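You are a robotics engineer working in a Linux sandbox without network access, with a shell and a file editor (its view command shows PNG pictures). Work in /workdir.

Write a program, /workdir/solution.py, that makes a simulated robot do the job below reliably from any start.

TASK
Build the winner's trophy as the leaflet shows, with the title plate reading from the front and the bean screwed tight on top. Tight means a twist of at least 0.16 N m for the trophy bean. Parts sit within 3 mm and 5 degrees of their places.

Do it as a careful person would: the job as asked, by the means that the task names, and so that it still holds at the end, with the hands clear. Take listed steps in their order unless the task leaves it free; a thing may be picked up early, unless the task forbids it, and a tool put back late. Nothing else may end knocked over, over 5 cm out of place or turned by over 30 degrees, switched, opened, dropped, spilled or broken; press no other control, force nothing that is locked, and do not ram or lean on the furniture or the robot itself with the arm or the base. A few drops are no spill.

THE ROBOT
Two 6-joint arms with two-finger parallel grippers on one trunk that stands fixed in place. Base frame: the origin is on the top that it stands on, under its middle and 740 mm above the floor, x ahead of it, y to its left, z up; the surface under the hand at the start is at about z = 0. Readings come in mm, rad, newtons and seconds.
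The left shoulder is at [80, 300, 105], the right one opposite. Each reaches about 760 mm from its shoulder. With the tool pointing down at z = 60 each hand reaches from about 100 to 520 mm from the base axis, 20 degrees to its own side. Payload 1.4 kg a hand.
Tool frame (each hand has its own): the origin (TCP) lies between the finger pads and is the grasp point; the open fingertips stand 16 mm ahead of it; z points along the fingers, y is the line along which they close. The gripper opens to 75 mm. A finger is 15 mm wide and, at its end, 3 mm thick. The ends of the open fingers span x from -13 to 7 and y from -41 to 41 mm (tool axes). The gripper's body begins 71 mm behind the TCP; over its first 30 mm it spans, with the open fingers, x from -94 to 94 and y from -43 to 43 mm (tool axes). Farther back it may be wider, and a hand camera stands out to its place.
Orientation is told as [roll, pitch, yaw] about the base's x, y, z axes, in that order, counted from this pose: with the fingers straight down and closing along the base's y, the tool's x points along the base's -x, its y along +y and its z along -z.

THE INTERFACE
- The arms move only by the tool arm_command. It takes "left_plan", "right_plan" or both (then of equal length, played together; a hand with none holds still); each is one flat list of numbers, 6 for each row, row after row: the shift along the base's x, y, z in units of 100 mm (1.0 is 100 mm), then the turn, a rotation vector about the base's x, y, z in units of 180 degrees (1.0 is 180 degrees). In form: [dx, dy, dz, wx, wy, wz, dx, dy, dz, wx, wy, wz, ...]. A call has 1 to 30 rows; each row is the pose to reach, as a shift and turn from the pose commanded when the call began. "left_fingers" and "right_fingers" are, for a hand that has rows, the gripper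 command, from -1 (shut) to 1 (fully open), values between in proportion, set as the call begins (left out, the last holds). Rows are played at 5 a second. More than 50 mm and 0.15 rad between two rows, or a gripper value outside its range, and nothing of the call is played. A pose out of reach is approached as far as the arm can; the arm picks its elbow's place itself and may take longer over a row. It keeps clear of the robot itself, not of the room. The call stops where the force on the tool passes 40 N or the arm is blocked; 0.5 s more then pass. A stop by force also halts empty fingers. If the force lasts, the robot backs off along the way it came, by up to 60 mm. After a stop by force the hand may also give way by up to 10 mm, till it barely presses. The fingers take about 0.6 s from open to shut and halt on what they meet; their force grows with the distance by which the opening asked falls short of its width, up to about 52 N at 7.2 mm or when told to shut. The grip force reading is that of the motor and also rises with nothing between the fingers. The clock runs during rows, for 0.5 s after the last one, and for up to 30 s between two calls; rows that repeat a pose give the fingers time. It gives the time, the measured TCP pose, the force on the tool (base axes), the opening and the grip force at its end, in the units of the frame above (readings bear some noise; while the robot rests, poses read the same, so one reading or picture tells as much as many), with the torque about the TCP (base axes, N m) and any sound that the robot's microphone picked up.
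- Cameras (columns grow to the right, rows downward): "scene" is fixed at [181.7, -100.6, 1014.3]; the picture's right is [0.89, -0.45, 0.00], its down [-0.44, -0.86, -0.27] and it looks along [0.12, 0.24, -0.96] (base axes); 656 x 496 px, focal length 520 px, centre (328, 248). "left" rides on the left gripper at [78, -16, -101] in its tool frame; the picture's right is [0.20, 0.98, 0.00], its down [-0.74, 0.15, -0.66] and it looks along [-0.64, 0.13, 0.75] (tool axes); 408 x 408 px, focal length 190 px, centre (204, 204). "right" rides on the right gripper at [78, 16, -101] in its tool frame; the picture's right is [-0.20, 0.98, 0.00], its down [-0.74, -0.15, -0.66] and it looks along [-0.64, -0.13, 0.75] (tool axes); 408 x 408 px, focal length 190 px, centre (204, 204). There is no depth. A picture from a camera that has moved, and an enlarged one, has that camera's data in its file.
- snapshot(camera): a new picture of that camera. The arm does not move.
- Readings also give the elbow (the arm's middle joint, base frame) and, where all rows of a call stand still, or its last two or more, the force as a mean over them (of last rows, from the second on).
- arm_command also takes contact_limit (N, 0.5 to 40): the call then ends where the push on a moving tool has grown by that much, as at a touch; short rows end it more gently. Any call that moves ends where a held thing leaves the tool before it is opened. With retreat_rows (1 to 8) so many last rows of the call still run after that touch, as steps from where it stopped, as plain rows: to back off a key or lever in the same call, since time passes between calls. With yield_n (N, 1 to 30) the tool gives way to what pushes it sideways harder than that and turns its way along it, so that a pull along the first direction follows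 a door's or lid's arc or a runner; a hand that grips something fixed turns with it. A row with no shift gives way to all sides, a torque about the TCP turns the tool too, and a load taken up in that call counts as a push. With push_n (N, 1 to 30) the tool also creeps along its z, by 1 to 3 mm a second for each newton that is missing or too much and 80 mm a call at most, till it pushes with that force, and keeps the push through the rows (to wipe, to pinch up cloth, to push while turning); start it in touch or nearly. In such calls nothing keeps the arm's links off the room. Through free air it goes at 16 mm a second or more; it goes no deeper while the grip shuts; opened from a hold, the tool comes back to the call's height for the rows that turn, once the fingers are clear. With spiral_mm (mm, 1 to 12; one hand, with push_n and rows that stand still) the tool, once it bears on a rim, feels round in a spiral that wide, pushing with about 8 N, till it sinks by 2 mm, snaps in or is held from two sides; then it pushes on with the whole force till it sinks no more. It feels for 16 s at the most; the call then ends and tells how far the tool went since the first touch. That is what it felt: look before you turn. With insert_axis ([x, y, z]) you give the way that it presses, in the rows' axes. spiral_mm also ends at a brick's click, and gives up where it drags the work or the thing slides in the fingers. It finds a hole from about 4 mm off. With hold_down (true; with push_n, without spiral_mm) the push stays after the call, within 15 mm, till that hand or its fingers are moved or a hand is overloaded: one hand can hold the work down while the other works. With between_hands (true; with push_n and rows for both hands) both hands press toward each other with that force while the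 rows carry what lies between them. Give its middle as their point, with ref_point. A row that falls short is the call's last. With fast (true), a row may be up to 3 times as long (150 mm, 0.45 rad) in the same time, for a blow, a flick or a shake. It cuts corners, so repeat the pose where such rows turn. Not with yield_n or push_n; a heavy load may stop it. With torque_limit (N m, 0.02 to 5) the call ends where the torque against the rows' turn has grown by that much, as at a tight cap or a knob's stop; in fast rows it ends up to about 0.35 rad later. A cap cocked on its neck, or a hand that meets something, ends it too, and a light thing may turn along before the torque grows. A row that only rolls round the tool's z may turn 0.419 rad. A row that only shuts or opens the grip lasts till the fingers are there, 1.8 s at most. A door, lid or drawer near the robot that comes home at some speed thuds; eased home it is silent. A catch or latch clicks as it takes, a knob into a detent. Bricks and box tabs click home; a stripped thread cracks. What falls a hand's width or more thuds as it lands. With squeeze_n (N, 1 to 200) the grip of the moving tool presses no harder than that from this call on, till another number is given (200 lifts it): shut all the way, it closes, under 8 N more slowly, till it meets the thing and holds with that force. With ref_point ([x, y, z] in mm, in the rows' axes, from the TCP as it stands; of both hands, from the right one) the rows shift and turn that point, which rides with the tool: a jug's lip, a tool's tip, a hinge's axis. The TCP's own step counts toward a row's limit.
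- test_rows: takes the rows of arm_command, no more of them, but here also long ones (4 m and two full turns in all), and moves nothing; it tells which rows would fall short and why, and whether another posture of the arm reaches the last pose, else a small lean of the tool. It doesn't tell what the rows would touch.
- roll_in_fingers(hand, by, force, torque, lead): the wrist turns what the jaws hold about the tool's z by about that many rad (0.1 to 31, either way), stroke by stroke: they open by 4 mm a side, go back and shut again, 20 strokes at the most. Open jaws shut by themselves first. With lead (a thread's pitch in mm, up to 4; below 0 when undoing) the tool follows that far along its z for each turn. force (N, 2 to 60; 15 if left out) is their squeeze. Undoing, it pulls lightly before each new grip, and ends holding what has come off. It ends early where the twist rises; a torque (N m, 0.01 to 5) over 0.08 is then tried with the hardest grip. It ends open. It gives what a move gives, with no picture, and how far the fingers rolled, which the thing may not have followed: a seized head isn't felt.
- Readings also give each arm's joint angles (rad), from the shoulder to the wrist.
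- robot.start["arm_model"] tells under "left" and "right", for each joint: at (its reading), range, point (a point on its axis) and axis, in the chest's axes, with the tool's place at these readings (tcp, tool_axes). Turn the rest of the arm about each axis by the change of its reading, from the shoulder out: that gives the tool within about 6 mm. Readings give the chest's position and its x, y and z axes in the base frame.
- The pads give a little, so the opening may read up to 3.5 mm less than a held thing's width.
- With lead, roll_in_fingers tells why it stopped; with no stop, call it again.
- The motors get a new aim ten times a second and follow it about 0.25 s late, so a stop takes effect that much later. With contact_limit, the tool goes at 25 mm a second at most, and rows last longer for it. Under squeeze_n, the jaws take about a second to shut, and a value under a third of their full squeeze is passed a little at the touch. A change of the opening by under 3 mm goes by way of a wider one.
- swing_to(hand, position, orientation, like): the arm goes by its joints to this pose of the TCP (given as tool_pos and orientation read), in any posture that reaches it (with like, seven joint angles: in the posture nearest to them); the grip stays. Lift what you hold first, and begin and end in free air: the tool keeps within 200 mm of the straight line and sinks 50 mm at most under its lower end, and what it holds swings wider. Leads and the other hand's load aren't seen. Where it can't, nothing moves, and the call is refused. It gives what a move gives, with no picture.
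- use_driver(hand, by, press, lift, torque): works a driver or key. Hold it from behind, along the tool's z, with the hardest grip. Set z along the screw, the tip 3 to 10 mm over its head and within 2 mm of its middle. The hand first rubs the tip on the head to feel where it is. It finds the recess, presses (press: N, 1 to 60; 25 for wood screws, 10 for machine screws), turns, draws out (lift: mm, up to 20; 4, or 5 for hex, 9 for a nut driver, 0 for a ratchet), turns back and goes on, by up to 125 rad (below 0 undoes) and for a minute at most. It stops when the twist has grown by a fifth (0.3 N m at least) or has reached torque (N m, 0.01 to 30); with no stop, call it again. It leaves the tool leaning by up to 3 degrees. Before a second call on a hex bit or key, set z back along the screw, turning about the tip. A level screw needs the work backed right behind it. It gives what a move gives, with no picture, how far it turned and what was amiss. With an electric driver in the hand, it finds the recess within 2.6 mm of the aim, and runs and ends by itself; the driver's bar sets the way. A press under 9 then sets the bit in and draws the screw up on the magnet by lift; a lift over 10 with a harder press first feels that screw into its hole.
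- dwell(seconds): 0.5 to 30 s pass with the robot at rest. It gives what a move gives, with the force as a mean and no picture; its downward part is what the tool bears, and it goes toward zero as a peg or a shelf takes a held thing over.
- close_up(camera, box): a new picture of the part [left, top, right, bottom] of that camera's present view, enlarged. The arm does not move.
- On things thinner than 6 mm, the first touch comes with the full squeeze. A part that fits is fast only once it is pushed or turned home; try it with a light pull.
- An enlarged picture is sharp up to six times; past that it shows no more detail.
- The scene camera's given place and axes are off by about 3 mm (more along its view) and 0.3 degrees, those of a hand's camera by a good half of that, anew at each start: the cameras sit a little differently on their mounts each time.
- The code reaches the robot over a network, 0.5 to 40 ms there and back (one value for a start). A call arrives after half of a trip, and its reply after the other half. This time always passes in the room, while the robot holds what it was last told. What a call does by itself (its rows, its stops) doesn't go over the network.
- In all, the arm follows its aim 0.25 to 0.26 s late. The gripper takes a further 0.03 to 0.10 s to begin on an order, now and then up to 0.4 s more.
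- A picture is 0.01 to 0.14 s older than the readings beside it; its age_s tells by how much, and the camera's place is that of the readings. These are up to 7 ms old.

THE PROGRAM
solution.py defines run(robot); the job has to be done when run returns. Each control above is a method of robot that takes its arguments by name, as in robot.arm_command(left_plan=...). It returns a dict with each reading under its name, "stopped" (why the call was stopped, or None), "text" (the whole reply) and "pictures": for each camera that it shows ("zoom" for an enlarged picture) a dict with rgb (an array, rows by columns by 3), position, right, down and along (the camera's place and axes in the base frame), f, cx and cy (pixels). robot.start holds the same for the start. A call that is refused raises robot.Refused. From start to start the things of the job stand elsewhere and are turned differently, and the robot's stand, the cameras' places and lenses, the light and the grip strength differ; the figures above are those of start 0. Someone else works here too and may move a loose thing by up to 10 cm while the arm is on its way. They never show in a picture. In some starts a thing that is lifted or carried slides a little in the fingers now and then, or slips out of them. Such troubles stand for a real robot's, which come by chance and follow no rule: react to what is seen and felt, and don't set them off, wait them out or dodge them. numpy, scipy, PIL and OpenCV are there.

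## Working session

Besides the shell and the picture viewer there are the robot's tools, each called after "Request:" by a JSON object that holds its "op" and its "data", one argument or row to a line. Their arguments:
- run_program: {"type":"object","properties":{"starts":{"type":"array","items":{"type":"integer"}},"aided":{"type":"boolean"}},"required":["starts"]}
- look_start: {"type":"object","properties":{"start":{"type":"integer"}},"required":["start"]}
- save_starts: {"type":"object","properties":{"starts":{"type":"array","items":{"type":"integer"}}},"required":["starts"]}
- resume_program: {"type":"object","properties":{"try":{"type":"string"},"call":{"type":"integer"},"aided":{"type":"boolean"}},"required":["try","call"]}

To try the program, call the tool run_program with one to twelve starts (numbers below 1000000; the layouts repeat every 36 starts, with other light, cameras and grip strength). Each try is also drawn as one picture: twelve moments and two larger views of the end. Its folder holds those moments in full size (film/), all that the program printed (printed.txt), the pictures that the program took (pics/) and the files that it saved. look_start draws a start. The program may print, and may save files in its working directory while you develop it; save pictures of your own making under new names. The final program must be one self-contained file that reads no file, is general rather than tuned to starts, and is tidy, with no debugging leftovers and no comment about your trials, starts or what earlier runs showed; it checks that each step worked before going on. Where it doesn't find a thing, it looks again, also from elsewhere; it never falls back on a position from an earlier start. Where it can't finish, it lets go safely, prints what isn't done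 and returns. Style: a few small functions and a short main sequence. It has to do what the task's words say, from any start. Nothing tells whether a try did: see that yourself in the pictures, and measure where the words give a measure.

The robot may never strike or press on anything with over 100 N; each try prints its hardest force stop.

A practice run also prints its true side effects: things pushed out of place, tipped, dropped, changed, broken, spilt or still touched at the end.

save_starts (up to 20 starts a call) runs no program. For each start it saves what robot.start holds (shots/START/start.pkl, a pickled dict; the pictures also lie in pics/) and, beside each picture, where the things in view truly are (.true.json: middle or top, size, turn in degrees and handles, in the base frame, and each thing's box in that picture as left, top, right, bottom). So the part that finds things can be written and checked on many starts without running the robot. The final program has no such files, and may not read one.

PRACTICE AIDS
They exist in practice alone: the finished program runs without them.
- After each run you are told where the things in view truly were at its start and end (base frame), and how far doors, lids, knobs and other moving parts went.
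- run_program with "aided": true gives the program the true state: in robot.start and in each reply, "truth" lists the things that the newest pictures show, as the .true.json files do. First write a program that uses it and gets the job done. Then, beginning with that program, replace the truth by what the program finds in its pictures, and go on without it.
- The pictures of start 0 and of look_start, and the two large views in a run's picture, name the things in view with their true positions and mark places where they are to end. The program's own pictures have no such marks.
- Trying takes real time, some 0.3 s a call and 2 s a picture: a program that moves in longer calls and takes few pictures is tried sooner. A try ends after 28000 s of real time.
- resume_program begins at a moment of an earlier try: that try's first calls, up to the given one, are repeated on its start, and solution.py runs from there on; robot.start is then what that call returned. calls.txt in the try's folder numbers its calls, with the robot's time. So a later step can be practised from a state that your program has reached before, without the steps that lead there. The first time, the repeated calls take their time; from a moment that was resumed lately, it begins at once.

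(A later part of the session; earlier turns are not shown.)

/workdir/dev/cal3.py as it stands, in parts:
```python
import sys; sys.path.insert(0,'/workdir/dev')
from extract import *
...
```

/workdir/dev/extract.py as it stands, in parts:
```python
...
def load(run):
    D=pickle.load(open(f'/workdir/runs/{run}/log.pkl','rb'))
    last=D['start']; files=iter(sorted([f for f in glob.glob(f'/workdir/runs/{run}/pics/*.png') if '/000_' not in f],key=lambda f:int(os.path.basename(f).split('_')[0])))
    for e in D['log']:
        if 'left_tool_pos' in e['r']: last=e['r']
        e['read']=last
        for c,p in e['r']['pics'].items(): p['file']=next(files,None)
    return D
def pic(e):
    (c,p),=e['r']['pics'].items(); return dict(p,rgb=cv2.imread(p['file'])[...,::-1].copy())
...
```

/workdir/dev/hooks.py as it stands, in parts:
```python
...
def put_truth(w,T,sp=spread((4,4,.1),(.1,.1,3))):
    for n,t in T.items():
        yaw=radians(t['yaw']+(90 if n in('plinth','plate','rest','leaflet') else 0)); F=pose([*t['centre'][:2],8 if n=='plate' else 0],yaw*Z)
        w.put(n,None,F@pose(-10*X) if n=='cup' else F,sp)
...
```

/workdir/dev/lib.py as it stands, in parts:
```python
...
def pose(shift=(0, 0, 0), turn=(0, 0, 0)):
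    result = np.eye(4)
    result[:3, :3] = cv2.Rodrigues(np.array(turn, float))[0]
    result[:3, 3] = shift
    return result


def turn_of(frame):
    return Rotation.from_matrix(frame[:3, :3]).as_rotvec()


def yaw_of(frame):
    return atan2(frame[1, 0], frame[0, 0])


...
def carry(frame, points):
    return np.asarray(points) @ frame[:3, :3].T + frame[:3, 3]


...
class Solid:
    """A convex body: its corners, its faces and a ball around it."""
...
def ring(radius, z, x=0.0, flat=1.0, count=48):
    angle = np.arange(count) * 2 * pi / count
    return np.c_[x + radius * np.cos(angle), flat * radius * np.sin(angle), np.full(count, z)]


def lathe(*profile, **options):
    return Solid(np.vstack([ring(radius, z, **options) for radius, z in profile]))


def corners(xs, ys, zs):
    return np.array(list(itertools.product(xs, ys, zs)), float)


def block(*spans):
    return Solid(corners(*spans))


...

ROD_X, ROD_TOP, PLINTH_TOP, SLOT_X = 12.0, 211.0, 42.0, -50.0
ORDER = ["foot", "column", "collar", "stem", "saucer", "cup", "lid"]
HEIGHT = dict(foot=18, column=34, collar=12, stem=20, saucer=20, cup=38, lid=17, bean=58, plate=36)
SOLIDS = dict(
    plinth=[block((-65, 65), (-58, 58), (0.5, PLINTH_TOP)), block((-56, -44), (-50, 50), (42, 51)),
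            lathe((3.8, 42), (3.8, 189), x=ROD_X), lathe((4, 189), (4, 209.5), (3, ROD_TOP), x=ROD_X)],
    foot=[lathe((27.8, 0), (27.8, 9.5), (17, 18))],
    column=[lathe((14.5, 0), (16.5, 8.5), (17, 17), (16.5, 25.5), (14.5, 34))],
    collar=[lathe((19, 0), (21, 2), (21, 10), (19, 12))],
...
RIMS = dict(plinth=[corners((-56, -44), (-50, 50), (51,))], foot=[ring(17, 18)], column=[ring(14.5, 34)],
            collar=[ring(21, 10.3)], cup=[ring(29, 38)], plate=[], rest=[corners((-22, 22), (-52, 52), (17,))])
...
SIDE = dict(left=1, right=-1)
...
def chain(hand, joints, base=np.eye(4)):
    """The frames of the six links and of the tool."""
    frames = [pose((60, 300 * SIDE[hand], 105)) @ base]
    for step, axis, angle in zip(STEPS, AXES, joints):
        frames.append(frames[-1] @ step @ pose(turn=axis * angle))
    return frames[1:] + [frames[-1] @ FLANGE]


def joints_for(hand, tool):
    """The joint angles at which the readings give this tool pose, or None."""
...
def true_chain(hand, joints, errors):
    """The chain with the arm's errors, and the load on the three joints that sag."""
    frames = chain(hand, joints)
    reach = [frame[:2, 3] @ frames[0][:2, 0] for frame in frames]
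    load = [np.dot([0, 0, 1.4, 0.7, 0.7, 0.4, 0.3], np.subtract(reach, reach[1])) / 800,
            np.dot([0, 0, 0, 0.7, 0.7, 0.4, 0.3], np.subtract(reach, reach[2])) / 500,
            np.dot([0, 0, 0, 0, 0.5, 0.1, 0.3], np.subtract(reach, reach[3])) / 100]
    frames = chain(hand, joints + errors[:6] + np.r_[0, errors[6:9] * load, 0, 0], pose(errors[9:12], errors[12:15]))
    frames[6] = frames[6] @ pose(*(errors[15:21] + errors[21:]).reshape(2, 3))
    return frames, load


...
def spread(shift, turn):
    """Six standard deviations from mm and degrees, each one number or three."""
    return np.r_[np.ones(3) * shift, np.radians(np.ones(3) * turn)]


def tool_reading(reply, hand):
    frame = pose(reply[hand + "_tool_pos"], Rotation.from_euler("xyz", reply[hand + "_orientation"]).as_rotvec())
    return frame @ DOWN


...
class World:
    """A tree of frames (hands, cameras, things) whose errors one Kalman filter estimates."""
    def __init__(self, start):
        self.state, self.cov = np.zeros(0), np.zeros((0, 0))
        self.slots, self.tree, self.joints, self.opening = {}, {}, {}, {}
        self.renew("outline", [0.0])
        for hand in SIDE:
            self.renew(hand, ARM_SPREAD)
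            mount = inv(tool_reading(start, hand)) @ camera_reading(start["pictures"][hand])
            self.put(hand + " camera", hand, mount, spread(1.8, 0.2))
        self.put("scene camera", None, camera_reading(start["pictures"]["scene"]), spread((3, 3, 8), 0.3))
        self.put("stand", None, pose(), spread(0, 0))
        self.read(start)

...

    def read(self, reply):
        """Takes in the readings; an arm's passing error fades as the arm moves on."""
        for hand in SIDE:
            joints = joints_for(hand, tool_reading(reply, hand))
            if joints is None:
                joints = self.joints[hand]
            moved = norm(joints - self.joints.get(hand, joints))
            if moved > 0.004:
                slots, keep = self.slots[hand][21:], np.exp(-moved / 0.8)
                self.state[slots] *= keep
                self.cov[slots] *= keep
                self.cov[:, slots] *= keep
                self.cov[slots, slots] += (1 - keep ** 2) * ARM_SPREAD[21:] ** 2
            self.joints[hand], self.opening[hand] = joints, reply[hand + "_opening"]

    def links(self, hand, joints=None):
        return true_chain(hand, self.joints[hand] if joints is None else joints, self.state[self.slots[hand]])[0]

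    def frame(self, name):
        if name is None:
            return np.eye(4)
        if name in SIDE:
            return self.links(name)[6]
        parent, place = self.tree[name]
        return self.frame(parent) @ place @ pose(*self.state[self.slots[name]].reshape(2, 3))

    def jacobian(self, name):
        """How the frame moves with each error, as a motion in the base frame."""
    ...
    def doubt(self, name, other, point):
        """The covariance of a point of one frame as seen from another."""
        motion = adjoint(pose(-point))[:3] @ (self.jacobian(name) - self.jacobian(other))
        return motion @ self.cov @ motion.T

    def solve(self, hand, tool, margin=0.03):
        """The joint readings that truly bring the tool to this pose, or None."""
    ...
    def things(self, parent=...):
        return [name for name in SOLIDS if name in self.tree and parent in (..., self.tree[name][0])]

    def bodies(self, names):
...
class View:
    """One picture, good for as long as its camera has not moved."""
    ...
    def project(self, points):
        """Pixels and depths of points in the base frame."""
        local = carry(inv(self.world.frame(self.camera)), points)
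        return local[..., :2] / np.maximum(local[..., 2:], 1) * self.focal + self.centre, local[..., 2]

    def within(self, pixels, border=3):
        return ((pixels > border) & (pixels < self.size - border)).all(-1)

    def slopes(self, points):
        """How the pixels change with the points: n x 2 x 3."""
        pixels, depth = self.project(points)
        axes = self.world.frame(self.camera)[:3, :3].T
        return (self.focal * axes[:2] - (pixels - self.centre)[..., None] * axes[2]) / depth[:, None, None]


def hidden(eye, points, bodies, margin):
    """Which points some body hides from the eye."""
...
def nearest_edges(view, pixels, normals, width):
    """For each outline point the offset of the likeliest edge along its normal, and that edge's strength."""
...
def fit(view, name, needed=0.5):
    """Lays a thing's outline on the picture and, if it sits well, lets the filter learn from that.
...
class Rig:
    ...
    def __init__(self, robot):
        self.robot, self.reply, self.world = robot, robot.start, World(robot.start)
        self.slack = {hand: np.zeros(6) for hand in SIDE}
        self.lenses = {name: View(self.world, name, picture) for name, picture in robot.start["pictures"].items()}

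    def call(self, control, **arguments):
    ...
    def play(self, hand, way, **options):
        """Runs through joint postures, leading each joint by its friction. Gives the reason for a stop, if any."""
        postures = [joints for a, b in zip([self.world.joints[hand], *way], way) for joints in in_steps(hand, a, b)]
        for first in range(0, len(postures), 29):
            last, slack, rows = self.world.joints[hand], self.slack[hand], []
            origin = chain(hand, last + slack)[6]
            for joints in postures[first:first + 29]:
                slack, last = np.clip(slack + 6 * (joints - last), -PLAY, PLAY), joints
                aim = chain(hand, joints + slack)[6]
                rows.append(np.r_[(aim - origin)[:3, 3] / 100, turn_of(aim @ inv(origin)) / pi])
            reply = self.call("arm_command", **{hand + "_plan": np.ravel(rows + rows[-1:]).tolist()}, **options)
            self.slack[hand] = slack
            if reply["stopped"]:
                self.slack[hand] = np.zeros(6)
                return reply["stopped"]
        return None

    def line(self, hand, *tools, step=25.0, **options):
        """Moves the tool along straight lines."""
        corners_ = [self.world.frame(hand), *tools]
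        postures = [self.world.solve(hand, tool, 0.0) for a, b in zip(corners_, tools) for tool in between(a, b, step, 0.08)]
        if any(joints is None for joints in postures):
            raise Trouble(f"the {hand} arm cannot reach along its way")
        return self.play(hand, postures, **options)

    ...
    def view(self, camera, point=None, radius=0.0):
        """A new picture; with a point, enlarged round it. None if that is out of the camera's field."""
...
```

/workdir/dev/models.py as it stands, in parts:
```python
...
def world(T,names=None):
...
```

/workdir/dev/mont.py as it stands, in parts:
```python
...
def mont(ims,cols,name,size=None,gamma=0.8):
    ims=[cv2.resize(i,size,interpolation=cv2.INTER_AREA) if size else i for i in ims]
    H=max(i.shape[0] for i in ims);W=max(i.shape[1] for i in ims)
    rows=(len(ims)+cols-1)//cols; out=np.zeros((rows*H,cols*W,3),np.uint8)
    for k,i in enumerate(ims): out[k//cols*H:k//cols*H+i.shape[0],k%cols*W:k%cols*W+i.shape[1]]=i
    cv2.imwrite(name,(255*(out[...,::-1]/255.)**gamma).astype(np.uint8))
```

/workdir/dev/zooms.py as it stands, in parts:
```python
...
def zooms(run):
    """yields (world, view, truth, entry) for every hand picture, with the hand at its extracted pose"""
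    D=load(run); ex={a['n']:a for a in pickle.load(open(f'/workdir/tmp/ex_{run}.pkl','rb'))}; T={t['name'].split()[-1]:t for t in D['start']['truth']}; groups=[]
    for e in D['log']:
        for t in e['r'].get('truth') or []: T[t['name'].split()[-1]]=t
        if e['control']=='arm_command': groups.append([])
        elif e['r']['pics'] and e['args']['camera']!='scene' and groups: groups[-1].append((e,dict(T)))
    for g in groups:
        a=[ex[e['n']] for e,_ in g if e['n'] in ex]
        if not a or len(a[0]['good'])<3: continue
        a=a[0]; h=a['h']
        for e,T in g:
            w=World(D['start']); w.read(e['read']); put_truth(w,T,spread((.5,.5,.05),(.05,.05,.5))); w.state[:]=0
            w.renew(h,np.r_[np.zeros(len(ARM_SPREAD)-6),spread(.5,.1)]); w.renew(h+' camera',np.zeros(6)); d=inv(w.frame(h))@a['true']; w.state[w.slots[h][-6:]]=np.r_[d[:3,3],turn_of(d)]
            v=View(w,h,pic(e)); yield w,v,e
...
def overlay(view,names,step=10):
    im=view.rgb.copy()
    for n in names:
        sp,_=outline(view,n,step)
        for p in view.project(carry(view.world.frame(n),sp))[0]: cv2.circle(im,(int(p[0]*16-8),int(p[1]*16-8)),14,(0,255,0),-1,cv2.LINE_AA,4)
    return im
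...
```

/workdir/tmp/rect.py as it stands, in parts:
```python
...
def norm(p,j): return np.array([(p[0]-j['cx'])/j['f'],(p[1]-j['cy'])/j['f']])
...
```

View /workdir/tmp/a.png

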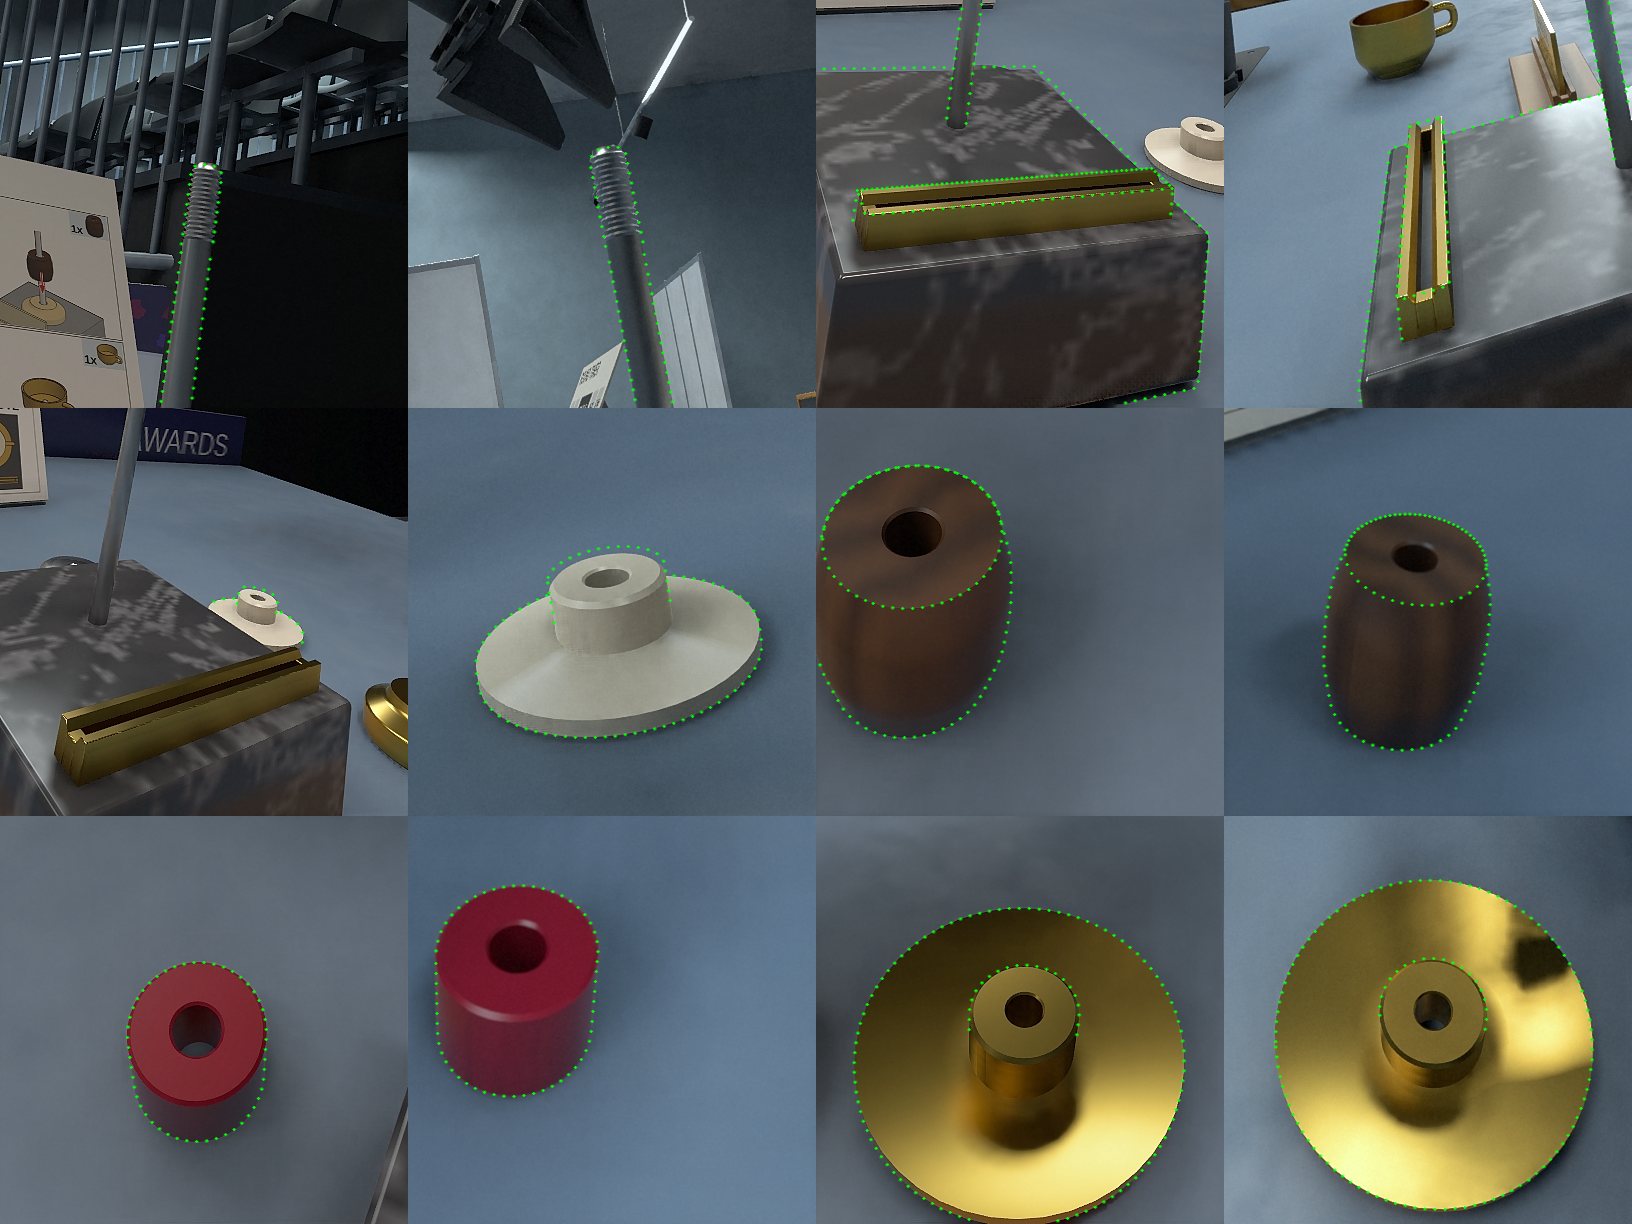

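View /workdir/tmp/b.png

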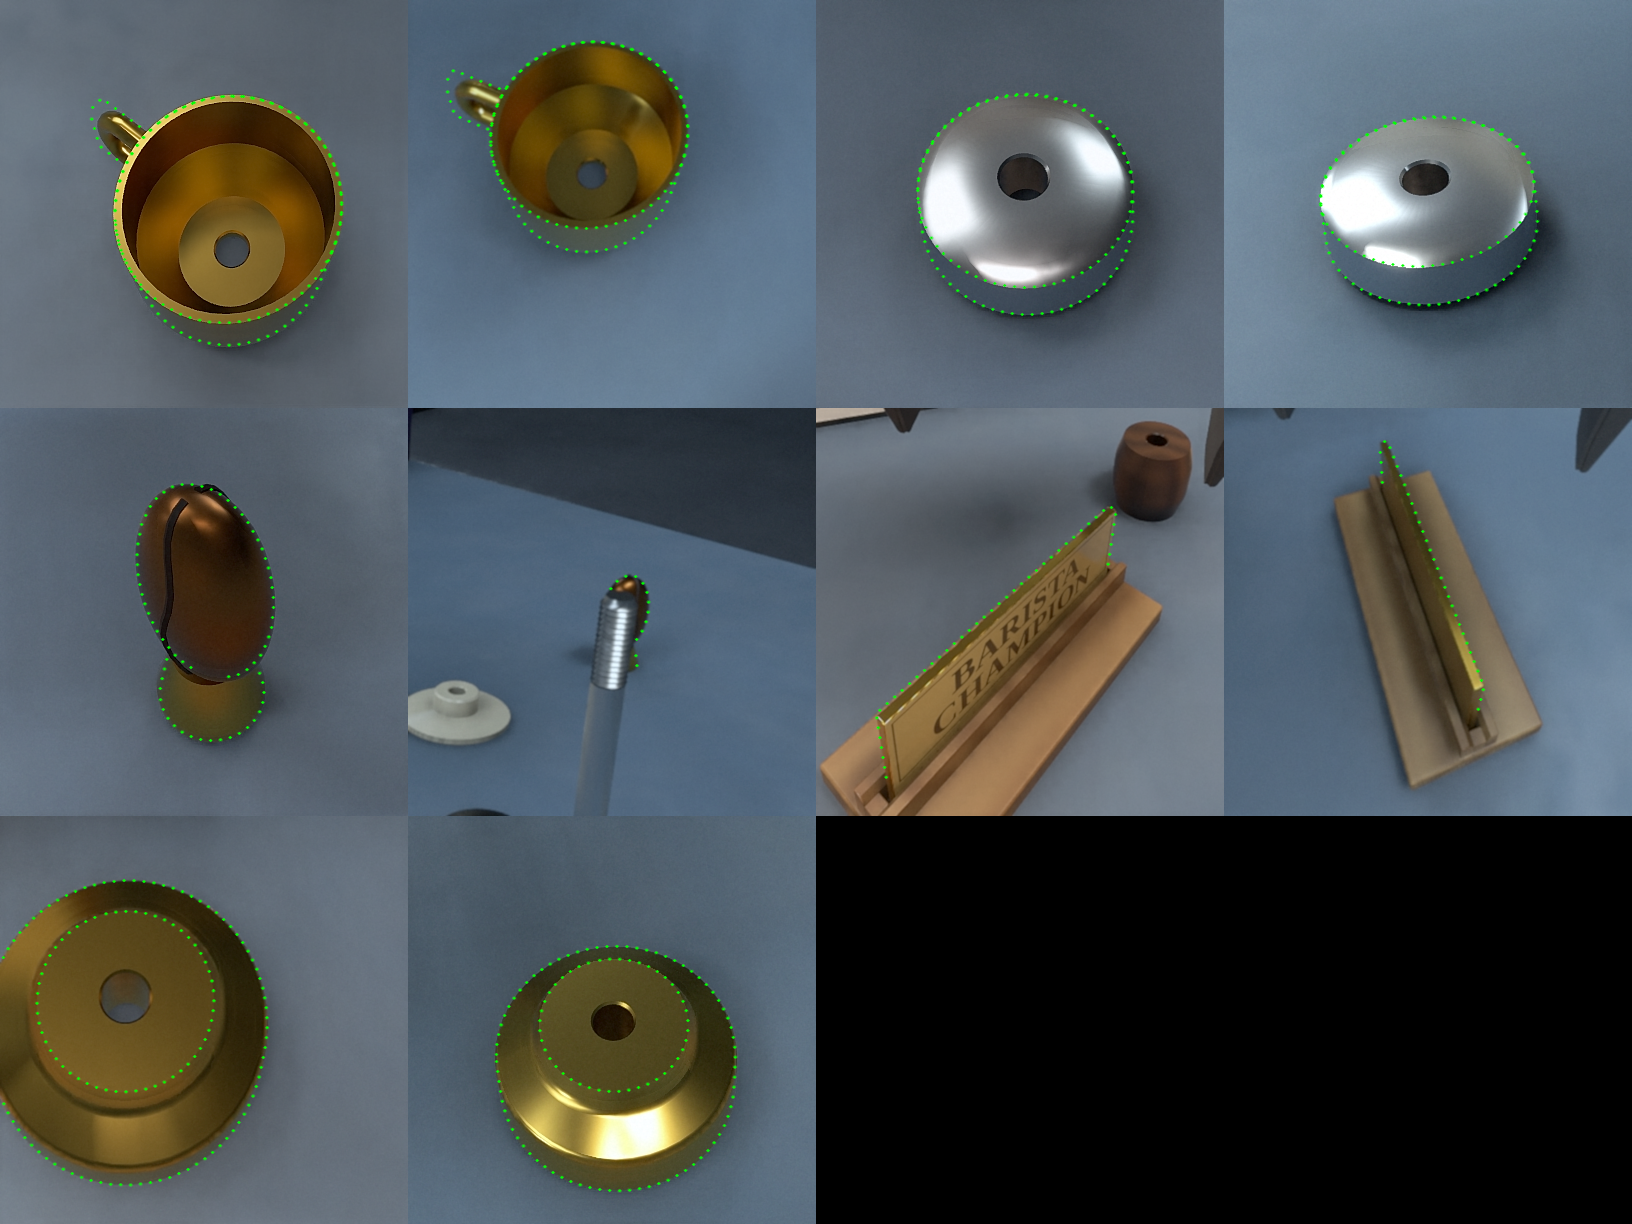

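```bash
cd /workdir; cat > dev/shapefit.py <<'E'
from zooms import *
import lib,copy
def border2(view,points,step):
    pixels,depth=view.project(points)
    if depth.min()<10 or np.abs(pixels).max()>2e4: return np.zeros((0,3)),np.zeros((0,2))
    a=cv2.convexHull(pixels.astype(np.float32),returnPoints=False).ravel(); b=np.roll(a,-1); sides=pixels[b]-pixels[a]
    ends=np.r_[0,np.cumsum(norm(sides,axis=1))]; marks=np.arange(step/2,ends[-1],step); side=np.searchsorted(ends,marks)-1; L=np.diff(ends)[side,None]; sh=(marks-ends[side])[:,None]/L
    keep=view.within(pixels[a[side]]+sh*sides[side]); near,far=(1-sh)/depth[a[side],None],sh/depth[b[side],None]
    return np.c_[a[side],b[side],far/(near+far)][keep],(sides[side,::-1]*(1,-1)/L)[keep]
def at(P,I): return P[I[:,0].astype(int)]*(1-I[:,2:])+P[I[:,1].astype(int)]*I[:,2:]
def R(*prof,**k): return np.vstack([ring(r,z,**k) for r,z in prof])
def shapefit(name,build,p0,sig,samples,iters=5,show=None,need=.45):
    p=np.array(p0,float); sig=np.ones(len(p))*sig; saved=[(w.state.copy(),w.cov.copy()) for w,v in samples]
    for it in range(iters):
        so,ri=build(p); SOLIDS[name]=[Solid(s) for s in so]; RIMS[name]=ri; H=np.diag(1/sig**2); g=(np.array(p0)-p)/sig**2; shares=[]; res=[]
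        dP=[[ (a-b)/.01 for a,b in zip(sum(build(p+.01*e),[]),so+ri)] for e in np.eye(len(p))]
        for (w,v),(st,cv) in zip(samples,saved):
            w.state,w.cov=st.copy(),cv.copy(); s=fit(v,name,need)
            if not s or s<need: continue
            shares.append(s); F=w.frame(name); eye=w.frame(v.camera)[:3,3]; own=w.bodies([name]); rows=[]
            for k,P in enumerate(so+ri):
                I,N=border2(v,carry(F,P),5)
                if not len(I): continue
                Q=carry(F,at(P,I)); m=~(hidden(eye,Q,own[:k]+own[k+1:],.4) if k<len(so) else hidden(eye,Q,own,-.3))&~hidden(eye,Q,w.bodies(n for n in w.things() if n!=name),.7)&~hidden(eye,Q,w.bodies(SIDE),1.5)
                if not m.any(): continue
                I,N,Q=I[m],N[m],Q[m]; pull=np.einsum('ni,nij->nj',N,v.slopes(Q)); per=norm(pull,axis=1).mean(); wd=max(2,per*(.9 if it<2 else .5))
                off,stg=nearest_edges(v,v.project(Q)[0],N,wd)
                rows.append(np.c_[off,stg/(1+(off/wd)**2)**2,pull,np.cross(Q,pull),np.array([((at(d[k],I)@F[:3,:3].T)*pull).sum(1) for d in dP]).T]); res+=list(np.abs(off[stg>.5])/per)
            if not rows: continue
            r=np.vstack(rows); wt=r[:,1]*min(1,40/r[:,1].sum())/hypot(.4,.1*per)**2
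            J=w.jacobian(name)-w.jacobian(v.camera); S=J@cv@J.T+1e-9*np.eye(6); A=r[:,2:]; M=A.T@(A*wt[:,None]); b=A.T@(wt*r[:,0]); M[:6,:6]+=inv(S); b[:6]+=inv(S)@J@(st-w.state)
            K=M[6:,:6]@inv(M[:6,:6]); H+=M[6:,6:]-K@M[:6,6:]; g+=b[6:]-K@b[:6]
        p=p+np.linalg.solve(H,g)
    print(name,len(shares),'share %.2f res %.2f'%(np.mean(shares),np.median(res)),'\n  p',p,'\n  sd',np.sqrt(np.diag(inv(H))))
    so,ri=build(p); SOLIDS[name]=[Solid(s) for s in so]; RIMS[name]=ri
    return p
def handle(p): return np.array([(x,y,z) for x,z in [(27,p[0]),(27,p[1])] for y in(-p[3]*.7,p[3]*.7)]+[(p[2]-(p[1]-p[0])/2+((p[1]-p[0])/2-p[3]+p[3]*np.cos(b))*np.cos(a),p[3]*np.sin(b),(p[0]+p[1])/2+((p[1]-p[0])/2-p[3]+p[3]*np.cos(b))*np.sin(a)) for a in np.linspace(-pi/2,pi/2,9) for b in np.linspace(-pi/2,pi/2,5)])
B=dict(
 foot=(lambda p:([R((p[0],0),(p[0],p[1]),(p[2],p[3]),(p[4],p[5]))],[ring(p[6],p[5])]),[27.8,9.5,20,14,18.5,18,4.8]),
 column=(lambda p:([R((p[0],0),(p[1],p[3]/4),(p[2],p[3]/2),(p[1],p[3]*.75),(p[0],p[3]))],[ring(p[0],p[3]),ring(p[4],p[3])]),[14.5,16.5,17,34,4.8]),
 collar=(lambda p:([R((p[0],0),(p[1],p[2]),(p[1],p[3]),(p[0],p[4]))],[ring(p[1],p[3]),ring(p[5],p[4])]),[19,21,2,10,12,4.8]),
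 stem=(lambda p:([R((p[2],0),(p[0],p[3]-p[1]),(p[0],p[1]),(p[2],p[3]))],[ring(p[4],p[3])]),[13,19,12,20,4.8]),
 saucer=(lambda p:([R((p[0],0),(p[1],p[2]),(p[1],p[3])),R((p[4],p[3]),(p[4],p[5]),(p[6],p[7]))],[ring(p[8],p[7])]),[15,42,9.5,12.5,14,19,13,20,4.8]),
 cup=(lambda p:([R((p[0],0),(p[1],p[2]),(p[3],p[4])),handle(p[5:9])],[ring(p[3],p[4]),ring(p[9],p[4])]),[16,27,13.5,29,38,12,33,47,3,27]),
 lid=(lambda p:([R((p[0],0),(p[0],p[1]),(p[2],p[3])),R((p[2],p[3]),(p[2],p[4]),(p[5],p[6]))],[ring(p[7],p[6])]),[29,3,12,7,15.5,10.5,17,4.8]),
 bean=(lambda p:([R((p[0],0),(p[1],p[2])),np.vstack([ring(p[3]*np.cos(t),p[5]+p[6]*np.sin(t),flat=p[4]/p[3],count=32) for t in np.linspace(-1.2,1.5,12)])],[]),[11.5,8.3,14,15.5,10.8,34,23.5]),
 plate=(lambda p:([corners((-p[0],p[0]),(-p[1],p[1]),(0,p[2]))],[]),[1.5,45,36]),
 rest=(lambda p:([corners((-p[0],p[0]),(-p[1],p[1]),(0,p[2])),corners((-p[3],p[3]),(-p[4],p[4]),(p[2],p[5]))],[]),[22,52,8,5,52,17]),
 plinth=(lambda p:([np.vstack([corners((-p[0],p[0]),(-p[1]+p[4],p[1]-p[4]),(p[2]+p[4],p[3]-p[4])),corners((-p[0]+p[4],p[0]-p[4]),(-p[1],p[1]),(p[2]+p[4],p[3]-p[4])),corners((-p[0]+p[4],p[0]-p[4]),(-p[1]+p[4],p[1]-p[4]),(p[2],p[3]))]),corners((p[5]-p[6],p[5]+p[6]),(-p[7],p[7]),(p[3],p[8])),R((p[9],p[3]),(p[9],189),x=p[10]),R((p[11],189),(p[11],p[12]),(p[13],p[14]),x=p[10])],[corners((p[5]-p[6],p[5]+p[6]),(-p[7],p[7]),(p[8],))]),[65,58,2,42,1,-50,6,50,51,3.8,12,4,209.5,3,211]))
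if __name__=='__main__':
    S=[(w,v) for run in ('012_start0','012_start19','012_start28') for w,v,e in zooms(run)]
    ims=[]
    for n in sys.argv[1:]:
        sm=[(w,v) for w,v in S if (lambda u,d:v.within(u,-100 if n=='plinth' else 30) and v.focal/d>(.7 if n in('plinth','rest') else 1.5))(*v.project(carry(w.frame(n),(0,0,10)))) or n=='plinth' and v.focal>1000 and v.within(v.project(carry(w.frame(n),(12,0,200)))[0],100)]
        st=[(w.state.copy(),w.cov.copy()) for w,v in sm]
        shapefit(n,*B[n],1.5,sm)
        for (w,v),(a,b) in zip(sm,st): w.state,w.cov=a,b
E
cd dev; export OMP_NUM_THREADS=1; (python3 shapefit.py foot column collar stem saucer cup lid bean plate rest > ../tmp/o1 2>&1 & python3 shapefit.py plinth; wait); cat ../tmp/o1
```

```text
plinth 95 share 0.93 res 0.12 
  p [ 65.1   58.08   1.95  42.07   1.   -50.08   6.02  49.94  51.12   3.77  12.26   3.83 210.29   2.87 212.16] 
  sd [0.04 0.04 0.12 0.11 0.09 0.03 0.01 0.03 0.09 0.01 0.04 0.01 0.14 0.05 0.1 ]
foot 4 share 0.95 res 0.05 
  p [27.97  8.7  20.   14.   18.5  16.89  4.81] 
  sd [0.05 0.15 1.5  1.5  1.5  0.12 0.03]
column 6 share 0.93 res 0.06 
  p [14.52 16.59 17.02 33.95  4.62] 
  sd [0.02 0.03 0.05 0.06 0.04]
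collar 8 share 0.94 res 0.07 
  p [18.12 21.05  1.92 10.03 12.04  5.12] 
  sd [0.13 0.03 0.1  0.08 0.1  0.03]
stem 10 share 0.98 res 0.06 
  p [12.95 19.25 12.72 19.48  4.59] 
  sd [0.02 0.05 0.05 0.06 0.02]
saucer 9 share 0.92 res 0.07 
  p [15.   42.09  8.94 12.17 14.1  18.8  13.31 19.96  5.03] 
  sd [1.5  0.07 0.29 0.3  0.04 0.31 0.08 0.29 0.03]
cup 6 share 0.92 res 0.14 
  p [14.23 27.12 13.74 29.12 38.28 13.34 33.97 48.43  3.31 27.06] 
  sd [0.46 0.08 0.31 0.04 0.23 0.33 0.34 0.12 0.11 0.04]
lid 7 share 0.86 res 0.14 
  p [29.18  1.84 11.98  7.   13.28 11.05 14.82  4.61] 
  sd [0.04 0.09 0.04 1.5  0.19 0.08 0.07 0.04]
bean 5 share 0.90 res 0.11 
  p [12.    8.29 14.   16.01 11.23 33.26 24.48] 
  sd [0.04 0.42 1.45 0.04 0.03 0.09 0.08]
plate 7 share 0.91 res 0.07 
  p [ 1.4  44.98 36.32] 
  sd [0.04 0.15 0.37]
rest 19 share 0.91 res 0.20 
  p [21.84 52.02  6.99  5.68 51.33 14.85] 
  sd [0.03 0.06 0.13 0.04 0.08 0.13]
```

```bash
cd /workdir; python3 - <<'E'
s=open('src/b_shapes.py').read()
a=s.index("SOLIDS = dict(")
s=s[:a]+'''BEAN = [(16 * np.cos(t), 33.3 + 24.5 * np.sin(t)) for t in np.linspace(-1.2, 1.5, 12)]
HANDLE = [((37.8 + (7 + 3.3 * np.cos(b)) * np.cos(a)), 3.3 * np.sin(b), 23.5 + (7 + 3.3 * np.cos(b)) * np.sin(a))
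          for a in np.linspace(-pi / 2, pi / 2, 9) for b in np.linspace(-pi / 2, pi / 2, 5)]
SOLIDS = dict(
    plinth=[Solid(np.vstack([corners((-x, x), (-y, y), zs) for x, y, zs in
                             ((65, 57, (3, 41)), (64, 58, (3, 41)), (64, 57, (2, PLINTH_TOP)))])),
            block((SLOT_X - 6, SLOT_X + 6), (-50, 50), (PLINTH_TOP, 51)),
            lathe((3.8, PLINTH_TOP), (3.8, 209.8), (2.9, ROD_TOP), x=ROD_X)],
    foot=[lathe((28, 0), (28, 9.3), (18, 18))],
    column=[lathe((14.5, 0), (16.5, 8.5), (17, 17), (16.5, 25.5), (14.5, 34))],
    collar=[lathe((18.5, 0), (21, 2), (21, 10), (18.5, 12))],
    stem=[lathe((12.4, 0), (13, 0.6), (13, 19.4), (12.4, 20))],
    saucer=[lathe((15, 0), (42, 9), (42, 12.2)), lathe((14, 12.2), (14, 19), (13.2, 20))],
    cup=[lathe((15, 0), (27, 13.5), (29, 38)), Solid(np.vstack([HANDLE, corners((27,), (-2.3, 2.3), (13.2, 33.8))]))],
    lid=[lathe((29, 2), (29, 4), (12, 8)), lathe((12, 8), (12, 15.5), (11, 17))],
    bean=[lathe((12, 0), (8.3, 14)), lathe(*BEAN, flat=0.7, count=32)],
    plate=[block((-1.5, 1.5), (-45, 45), (0, 36))],
    rest=[block((-22, 22), (-52, 52), (0, 7)), block((-5.7, 5.7), (-51.5, 51.5), (7, 16))],
    leaflet=[Solid(np.vstack([corners((-96, 96), (-210, 210), (0,)), corners((57,), (-210, 210), (265,))]))],
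    stand=[lathe((52, 0), (52, 40), count=16), Solid(np.vstack([ring(36, 40, count=8), ring(30, 750, -300, count=8)]))])
RIMS = dict(plinth=[corners((SLOT_X - 6, SLOT_X + 6), (-50, 50), (51,))], foot=[ring(4.8, 18)],
            column=[ring(14.5, 34), ring(4.7, 34)], collar=[ring(21, 10), ring(5, 12)], stem=[ring(4.7, 20)],
            saucer=[ring(5, 20)], cup=[ring(29, 38)], lid=[ring(4.7, 17)])

'''
s=s.replace("12.0, 211.0,","12.0, 211.5,")
open('src/b_shapes.py','w').write(s)

s=open('src/c_arms.py').read()
a=s.index("PLAY = "); b=s.index("LINKS = ")
s=s[:a]+'''FRICTION = np.array([3.5, 7, 8, 8, 7, 6]) / 1000  # how far a motor trails its command
BACKLASH = np.array([3.2, 0.9, 0.3, 0.5, 1.4, 1.2]) / 1000  # how far a link trails its motor
# Spreads of an arm's errors: joint zeros, sag, place of its base, of its tool, and a passing remainder.
ARM_SPREAD = np.r_[[0.01] * 3, [0.035] * 3, [0.008] * 3, [6] * 3, 0.005, 0.012, 0.005, [1.5] * 3, [0.005] * 3,
                   [0.8] * 3, [0.003] * 3]
'''+s[b:]
s=s.replace("np.r_[0, errors[6:9] * load, 0, 0], pose(errors[9:12], errors[12:15]))","np.r_[0, (0.006 + errors[6:9]) * load, 0, 0],\n                   pose(errors[9:12], errors[12:15]))")
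open('src/c_arms.py','w').write(s)

s=open('src/d_world.py').read()
a=s.index("    def read(self, reply):"); b=s.index("    def links(")
s=s[:a]+'''    def follow(self, hand, motors):
        """Moves the links after the motors, through the backlash; the passing error fades on the way."""
        before = self.joints.get(hand, motors)
        self.motors[hand], self.joints[hand] = motors, np.clip(before, motors - BACKLASH, motors + BACKLASH)
        moved = norm(self.joints[hand] - before)
        slots, keep = self.slots[hand][21:], np.exp(-moved / 0.6 - min(0.1, 10 * moved))
        self.state[slots] *= keep
        self.cov[slots] *= keep
        self.cov[:, slots] *= keep
        self.cov[slots, slots] += (1 - keep ** 2) * ARM_SPREAD[21:] ** 2

    def read(self, reply):
        for hand in SIDE:
            motors = joints_for(hand, tool_reading(reply, hand))
            if motors is not None and np.abs(motors - self.motors.get(hand, 9)).max() > 0.0015:
                self.follow(hand, motors)
            self.opening[hand] = reply[hand + "_opening"]

'''+s[b:]
s=s.replace("self.slots, self.tree, self.joints, self.opening = {}, {}, {}, {}","self.slots, self.tree, self.motors, self.joints, self.opening = {}, {}, {}, {}, {}")
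open('src/d_world.py','w').write(s)

s=open('src/g_motion.py').read()
a=s.index("        for first in range(0, len(postures), 29):"); b=s.index("    def line(")
s=s[:a]+'''        for first in range(0, len(postures), 29):
            part, last, lead = postures[first:first + 29], world.joints[hand], self.lead[hand]
            origin, rows = chain(hand, world.motors[hand] + lead * FRICTION)[6], []
            for joints in part:
                lead, last = np.clip(lead + (joints - last) / 0.001, -1, 1), joints
                aim = chain(hand, joints + lead * (FRICTION + BACKLASH))[6]
                rows.append(np.r_[(aim - origin)[:3, 3] / 100, turn_of(aim @ inv(origin)) / pi])
                world.follow(hand, np.where(abs(joints - part[-1]) > 0.012, joints, world.motors[hand]))
            reply = self.call("arm_command", **{hand + "_plan": np.ravel(rows + rows[-1:]).tolist()}, **options)
            self.lead[hand] = np.zeros(6) if reply["stopped"] else lead
            if reply["stopped"]:
                return reply["stopped"]
        return None

'''+s[b:]
s=s.replace("        postures = [joints for a, b in zip([self.world.joints[hand], *way]","        world = self.world\n        postures = [joints for a, b in zip([world.joints[hand], *way]").replace("self.slack = ","self.lead = ")
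open('src/g_motion.py','w').write(s)
E
dev/build.sh; cat > dev/replay.py <<'E'
from extract import *
import lib
def feed(w,e):
    if e['control']=='arm_command':
        for h in SIDE:
            if h+'_plan' in e['args']:
                T0=chain(h,w.motors[h])[6]; qe=joints_for(h,tool_reading(e['r'],h))
                for row in np.reshape(e['args'][h+'_plan'],(-1,6)):
                    T=pose(turn=row[3:]*pi)@T0; T[:3,3]=T0[:3,3]+row[:3]*100; k=joints_for(h,T)
                    if k is not None: w.follow(h,np.where(abs(k-qe)>.03,k,w.motors[h]))
    w.read(e['read'])
if __name__=='__main__':
  for run in sys.argv[1:]:
    D=load(run); w=World(D['start']); T={t['name'].split()[-1]:t for t in D['start']['truth']}
    for e in D['log'][:6]:
        for t in e['r'].get('truth') or []: T[t['name'].split()[-1]]=t
    put_truth(w,T,spread((3,3,.05),(.05,.05,2))); fresh=False; out={h:[] for h in SIDE}
    for e in D['log']:
        feed(w,e); fresh|=e['control']=='arm_command'
        if e['r']['pics']:
            c=e['args']['camera']; v=View(w,c,pic(e))
            if c!='scene':
                tgt=carry(w.frame(v.camera),(0,-60,200)); rel=lambda: carry(inv(w.frame(v.camera)),tgt); a=rel(); sd=np.sqrt(np.trace(w.doubt('plinth',v.camera,tgt)))
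            sh=[fit(v,n,.6) for n in ['plinth']+ORDER+['bean','plate']]; sh=[s for s in sh if s is not None]
            if c!='scene' and fresh and sh: out[c].append('%.1f/%.1f%s'%(norm(rel()-a),sd,'!'*sum(s<.6 for s in sh))); fresh=False
    for h in SIDE: print(run,h,' '.join(out[h][:26]))
E
cd dev;  export OMP_NUM_THREADS=1; (python3 replay.py 012_start0 012_start19 012_start28 > ../tmp/o1 & python3 replay.py 014_start14; wait); cat ../tmp/o1
```

```text
014_start14 left 7.8/20.9 1.7/2.4 1.5/2.6 0.9/2.1 1.6/2.0 1.6/1.9 1.5/1.7 0.9/1.6 1.9/2.3 1.9/2.1! 1.4/2.0 2.3/1.9 1.3/1.5 1.0/1.7 1.0/1.7 0.6/1.8 0.4/1.5 0.4/1.3 0.4/1.4 0.9/1.5 2.3/1.3 1.8/1.2 2.3/1.2 3.5/1.2 1.1/1.4 0.3/1.3!
014_start14 right 8.0/20.7 1.3/2.8 1.6/1.7 2.1/2.6 0.8/2.6 1.0/1.7 1.7/2.1 2.4/2.1 1.8/2.0 1.1/1.5 0.8/1.8 0.5/1.6 0.9/1.6 0.7/1.7 0.9/1.6 1.0/1.8 2.2/1.7 1.0/1.6 0.8/1.4 1.6/1.8 2.0/1.3 1.1/1.2 1.8/1.2 1.1/1.1 1.3/1.6 1.1/1.5
012_start0 left 1.5/18.2 4.7/2.8 4.2/2.7! 8.0/2.8! 0.0/4.1! 0.0/1.8! 8.8/3.2 7.3/3.1 2.9/1.9 1.3/1.6 3.6/1.8! 2.4/1.9 0.8/1.7 3.5/1.6 1.7/1.7 1.0/1.6
012_start0 right 8.3/20.3! 2.8/2.4 3.2/2.7 3.9/2.4! 0.0/2.2! 1.3/1.9! 3.2/2.3 2.5/2.1 1.6/2.4 2.1/1.8! 1.9/1.7 0.8/1.5 2.5/1.8 1.6/1.9
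012_start19 left 14.6/20.0 6.1/3.2! 1.4/1.0 6.0/2.4 7.2/3.3 6.2/2.3 2.1/2.4 6.1/2.1 3.9/2.0 0.7/1.9 0.0/2.0! 1.0/1.7 0.7/1.6 1.0/1.6
012_start19 right 4.5/19.8 3.0/5.6 3.4/2.2 0.6/2.0 1.3/3.4 0.6/2.1 1.6/2.1 1.0/1.7 1.0/2.0 0.5/0.9 0.6/1.8 1.9/1.9 1.3/1.9 0.8/1.6 1.0/1.5 1.4/2.0
012_start28 left 18.1/20.5!! 16.7/4.3!!! 4.5/3.0 5.6/2.8! 5.4/2.5 8.8/3.0 6.0/2.8 7.5/2.5 3.0/2.0 2.1/1.9 1.6/1.6! 0.0/1.8!
012_start28 right 6.1/21.1 3.8/6.8! 2.0/2.4! 1.6/4.0! 0.8/1.2! 2.2/3.2 1.3/2.7 1.9/2.6 0.8/1.7 1.1/2.0 1.3/1.8 1.6/2.1 2.0/1.9 0.0/1.5! 1.2/1.8
```

```bash
cd /workdir/dev; cat > ../tmp/v.py <<'E'
import sys; sys.path.insert(0,'/workdir/dev')
from replay import *
run=sys.argv[1]; D=load(run); w=World(D['start']); T={t['name'].split()[-1]:t for t in D['start']['truth']}
ex={a['n']:a for a in pickle.load(open(f'/workdir/tmp/ex_{run}.pkl','rb'))}
for e in D['log'][:6]:
    for t in e['r'].get('truth') or []: T[t['name'].split()[-1]]=t
put_truth(w,T,spread((3,3,.05),(.05,.05,2)))
for e in D['log'][:68]:
    feed(w,e)
    if e['r']['pics']:
        c=e['args']['camera']; v=View(w,c,pic(e)); err=lambda:(lambda d:np.r_[d[:3,3],np.degrees(turn_of(d))])(inv(ex[e['n']]['true'])@w.frame(c))
        a=err() if e['n'] in ex else ''
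        sh={n[:3]:fit(v,n,.6) for n in ['plinth']+ORDER+['bean','plate']}
        if c=='left': print(e['n'],int(v.focal),a,err() if e['n'] in ex else '',{k:round(float(s),2) for k,s in sh.items() if s}, '' if e['n'] not in ex else np.degrees(w.state[w.slots[c]][:6]))
print({n:(w.frame(n)[:2,3]-T[n]['centre'][:2]).round(1).tolist() for n in ['plinth']+ORDER+['bean']},np.degrees(yaw_of(w.frame('plinth'))))
E
python3 ../tmp/v.py 012_start19
```

```text
4 190   {} 
18 924   {} 
19 853   {} 
21 882   {} 
23 882   {} 
25 924   {} 
26 853   {} 
29 240 [ 9.12 10.63  5.15  1.07  1.57  1.11] [ 0.72  1.48 -0.06  0.26 -0.03 -0.11] {'pli': 0.93, 'foo': 0.95, 'col': 0.96, 'sau': 0.98, 'lid': 0.85, 'bea': 1.0} [-0.14 -0.27 -0.2  -0.92 -0.21 -1.9 ]
30 1141   {'pli': 0.94, 'col': 0.21, 'lid': 0.86, 'bea': 0.95} 
31 862   {'pli': 0.78} 
34 249 [-2.76  1.7  -6.27 -0.05 -1.35  0.08] [-2.37  3.12 -3.28  0.54  0.34  0.16] {'pli': 0.68, 'foo': 1.0, 'col': 0.96, 'ste': 0.51, 'sau': 0.98, 'lid': 0.95, 'bea': 1.0} [-2.05 -1.99 -0.29  0.09  0.19 -3.61]
35 1141   {'pli': 0.95} 
36 631   {'pli': 0.43} 
39 255 [-3.44  3.48 -3.04  0.52  0.32  0.01] [-1.88  2.21 -2.61  0.48  0.13  0.05] {'pli': 0.75, 'foo': 0.97, 'col': 0.92, 'ste': 0.72, 'sau': 0.98, 'lid': 1.0, 'bea': 0.95} [-2.02 -1.89 -0.14 -0.2   0.17 -3.76]
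40 1141   {'pli': 0.95} 
41 611   {'pli': 0.56} 
44 354 [-1.63 -1.7   3.35  1.17  0.29 -0.6 ] [-1.07  0.38 -1.06  0.22 -0.15 -0.12] {'pli': 0.79, 'foo': 0.96, 'col': 0.9, 'sau': 0.85} [-2.01 -1.88 -0.11 -0.69  0.14 -3.62]
45 1141   {'pli': 0.84, 'lid': 0.95} 
46 946   {'pli': 0.71, 'foo': 1.0} 
49 1141   {} 
50 190 [-0.72 -1.66 -1.06 -0.46  0.32  0.69] [-0.27 -1.45 -1.98 -0.29 -0.02  0.15] {'sau': 0.95, 'pla': 1.0} [-1.66 -1.36  0.16 -1.22  0.04 -3.34]
53 1141   {'sau': 1.0} 
54 190 [-5.36  2.21  1.11  0.56  1.3   0.37] [-4.41  3.87 -2.81  0.85  0.74  0.15] {'pli': 0.81, 'foo': 0.67, 'sau': 0.9, 'bea': 0.79, 'pla': 1.0} [-1.17 -0.8  -0.04 -1.18 -0.29 -2.9 ]
57 1141   {'pli': 1.0, 'ste': 0.99} 
58 190 [ 2.23  1.42 -9.14  0.16 -0.78  0.37] [ 1.48  1.5  -5.64  0.28 -0.61  0.16] {'pli': 0.86, 'col': 0.93, 'ste': 1.0, 'sau': 0.93, 'cup': 0.92, 'lid': 1.0, 'bea': 1.0} [-1.03 -0.85  0.21 -1.57 -0.5  -2.73]
62 1141   {'ste': 1.0} 
63 190 [-4.91  1.67 -0.43  0.24  0.51  0.25] [-3.27  1.64 -0.45  0.26 -0.06  0.31] {'pli': 0.9, 'ste': 1.0, 'sau': 0.69, 'cup': 0.81, 'pla': 1.0} [-1.01 -0.54  0.44 -1.8  -0.65 -2.6 ]
66 826   {'col': 0.84, 'sau': 0.91} 
67 190 [-1.27  3.18  1.12  0.63 -0.17 -0.12] [-0.7   2.42 -0.08  0.38 -0.05  0.05] {'pli': 0.75, 'col': 0.88, 'sau': 0.83, 'bea': 1.0} [-0.81 -0.54  0.76 -2.27 -0.77 -2.33]
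{'plinth': [-0.1, 0.9], 'foot': [-2.1, 0.2], 'column': [2.3, -0.4], 'collar': [-0.2, -1.5], 'stem': [1.7, 1.0], 'saucer': [0.8, -0.9], 'cup': [10.0, -3.4], 'lid': [-2.0, -2.8], 'bean': [-1.3, -2.0]} -0.43503483635656465
```

```bash
cd /workdir/dev; cat > ../tmp/v.py <<'E'
import sys; sys.path.insert(0,'/workdir/dev')
from replay import *
from zooms import overlay
run=sys.argv[1]; D=load(run); w=World(D['start']); T={t['name'].split()[-1]:t for t in D['start']['truth']}
for e in D['log'][:6]:
    for t in e['r'].get('truth') or []: T[t['name'].split()[-1]]=t
put_truth(w,T,spread((3,3,.05),(.05,.05,2))); ims=[]
for e in D['log'][:34]:
    feed(w,e)
    if e['r']['pics']:
        c=e['args']['camera']; v=View(w,c,pic(e))
        if e['n']==34: ims.append(overlay(v,['plinth']+ORDER,6))
        for n in ['plinth']+ORDER+['bean','plate']:
            s0=w.state.copy(); C=w.cov.copy(); s=fit(v,n,.6); d=w.state-s0; d[0]=0
            if s and e['n']>28: print(e['n'],n,round(s,2),'mahal',np.sqrt(d@np.linalg.pinv(C,1e-12,True)@d))
            if e['n']==34 and n=='plinth': ims.append(overlay(v,['plinth']+ORDER,6))
        if e['n'] in(29,30): ims.append(overlay(v,['plinth']+ORDER,6))
mont([i[::-1,::-1] for i in ims],2,'../tmp/a.png',(612,612))
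E
python3 ../tmp/v.py 012_start19
```

```text
29 plinth 0.92 mahal 1.9892388122002997
29 foot 0.95 mahal 1.7141310113885444
29 collar 0.96 mahal 1.532447750397622
29 saucer 0.98 mahal 4.064051694181074
29 lid 0.85 mahal 2.0655899807857123
29 bean 1.0 mahal 0.4253425425639102
30 plinth 0.94 mahal 1.2723887007783408
30 collar 0.21 mahal 0.0
30 lid 0.86 mahal 4.749965900912464
30 bean 0.95 mahal 4.026758168656628
31 plinth 0.78 mahal 4.714911480625756
34 plinth 0.68 mahal 4.077011562085088
34 foot 1.0 mahal 4.0272584113525705
34 column 1.0 mahal 6.176685169712464
34 collar 0.96 mahal 1.6452384027435611
34 stem 0.51 mahal 0.0
34 saucer 0.98 mahal 1.9047190693143077
34 lid 0.95 mahal 2.901889174088786
34 bean 1.0 mahal 0.7473993808946598
```

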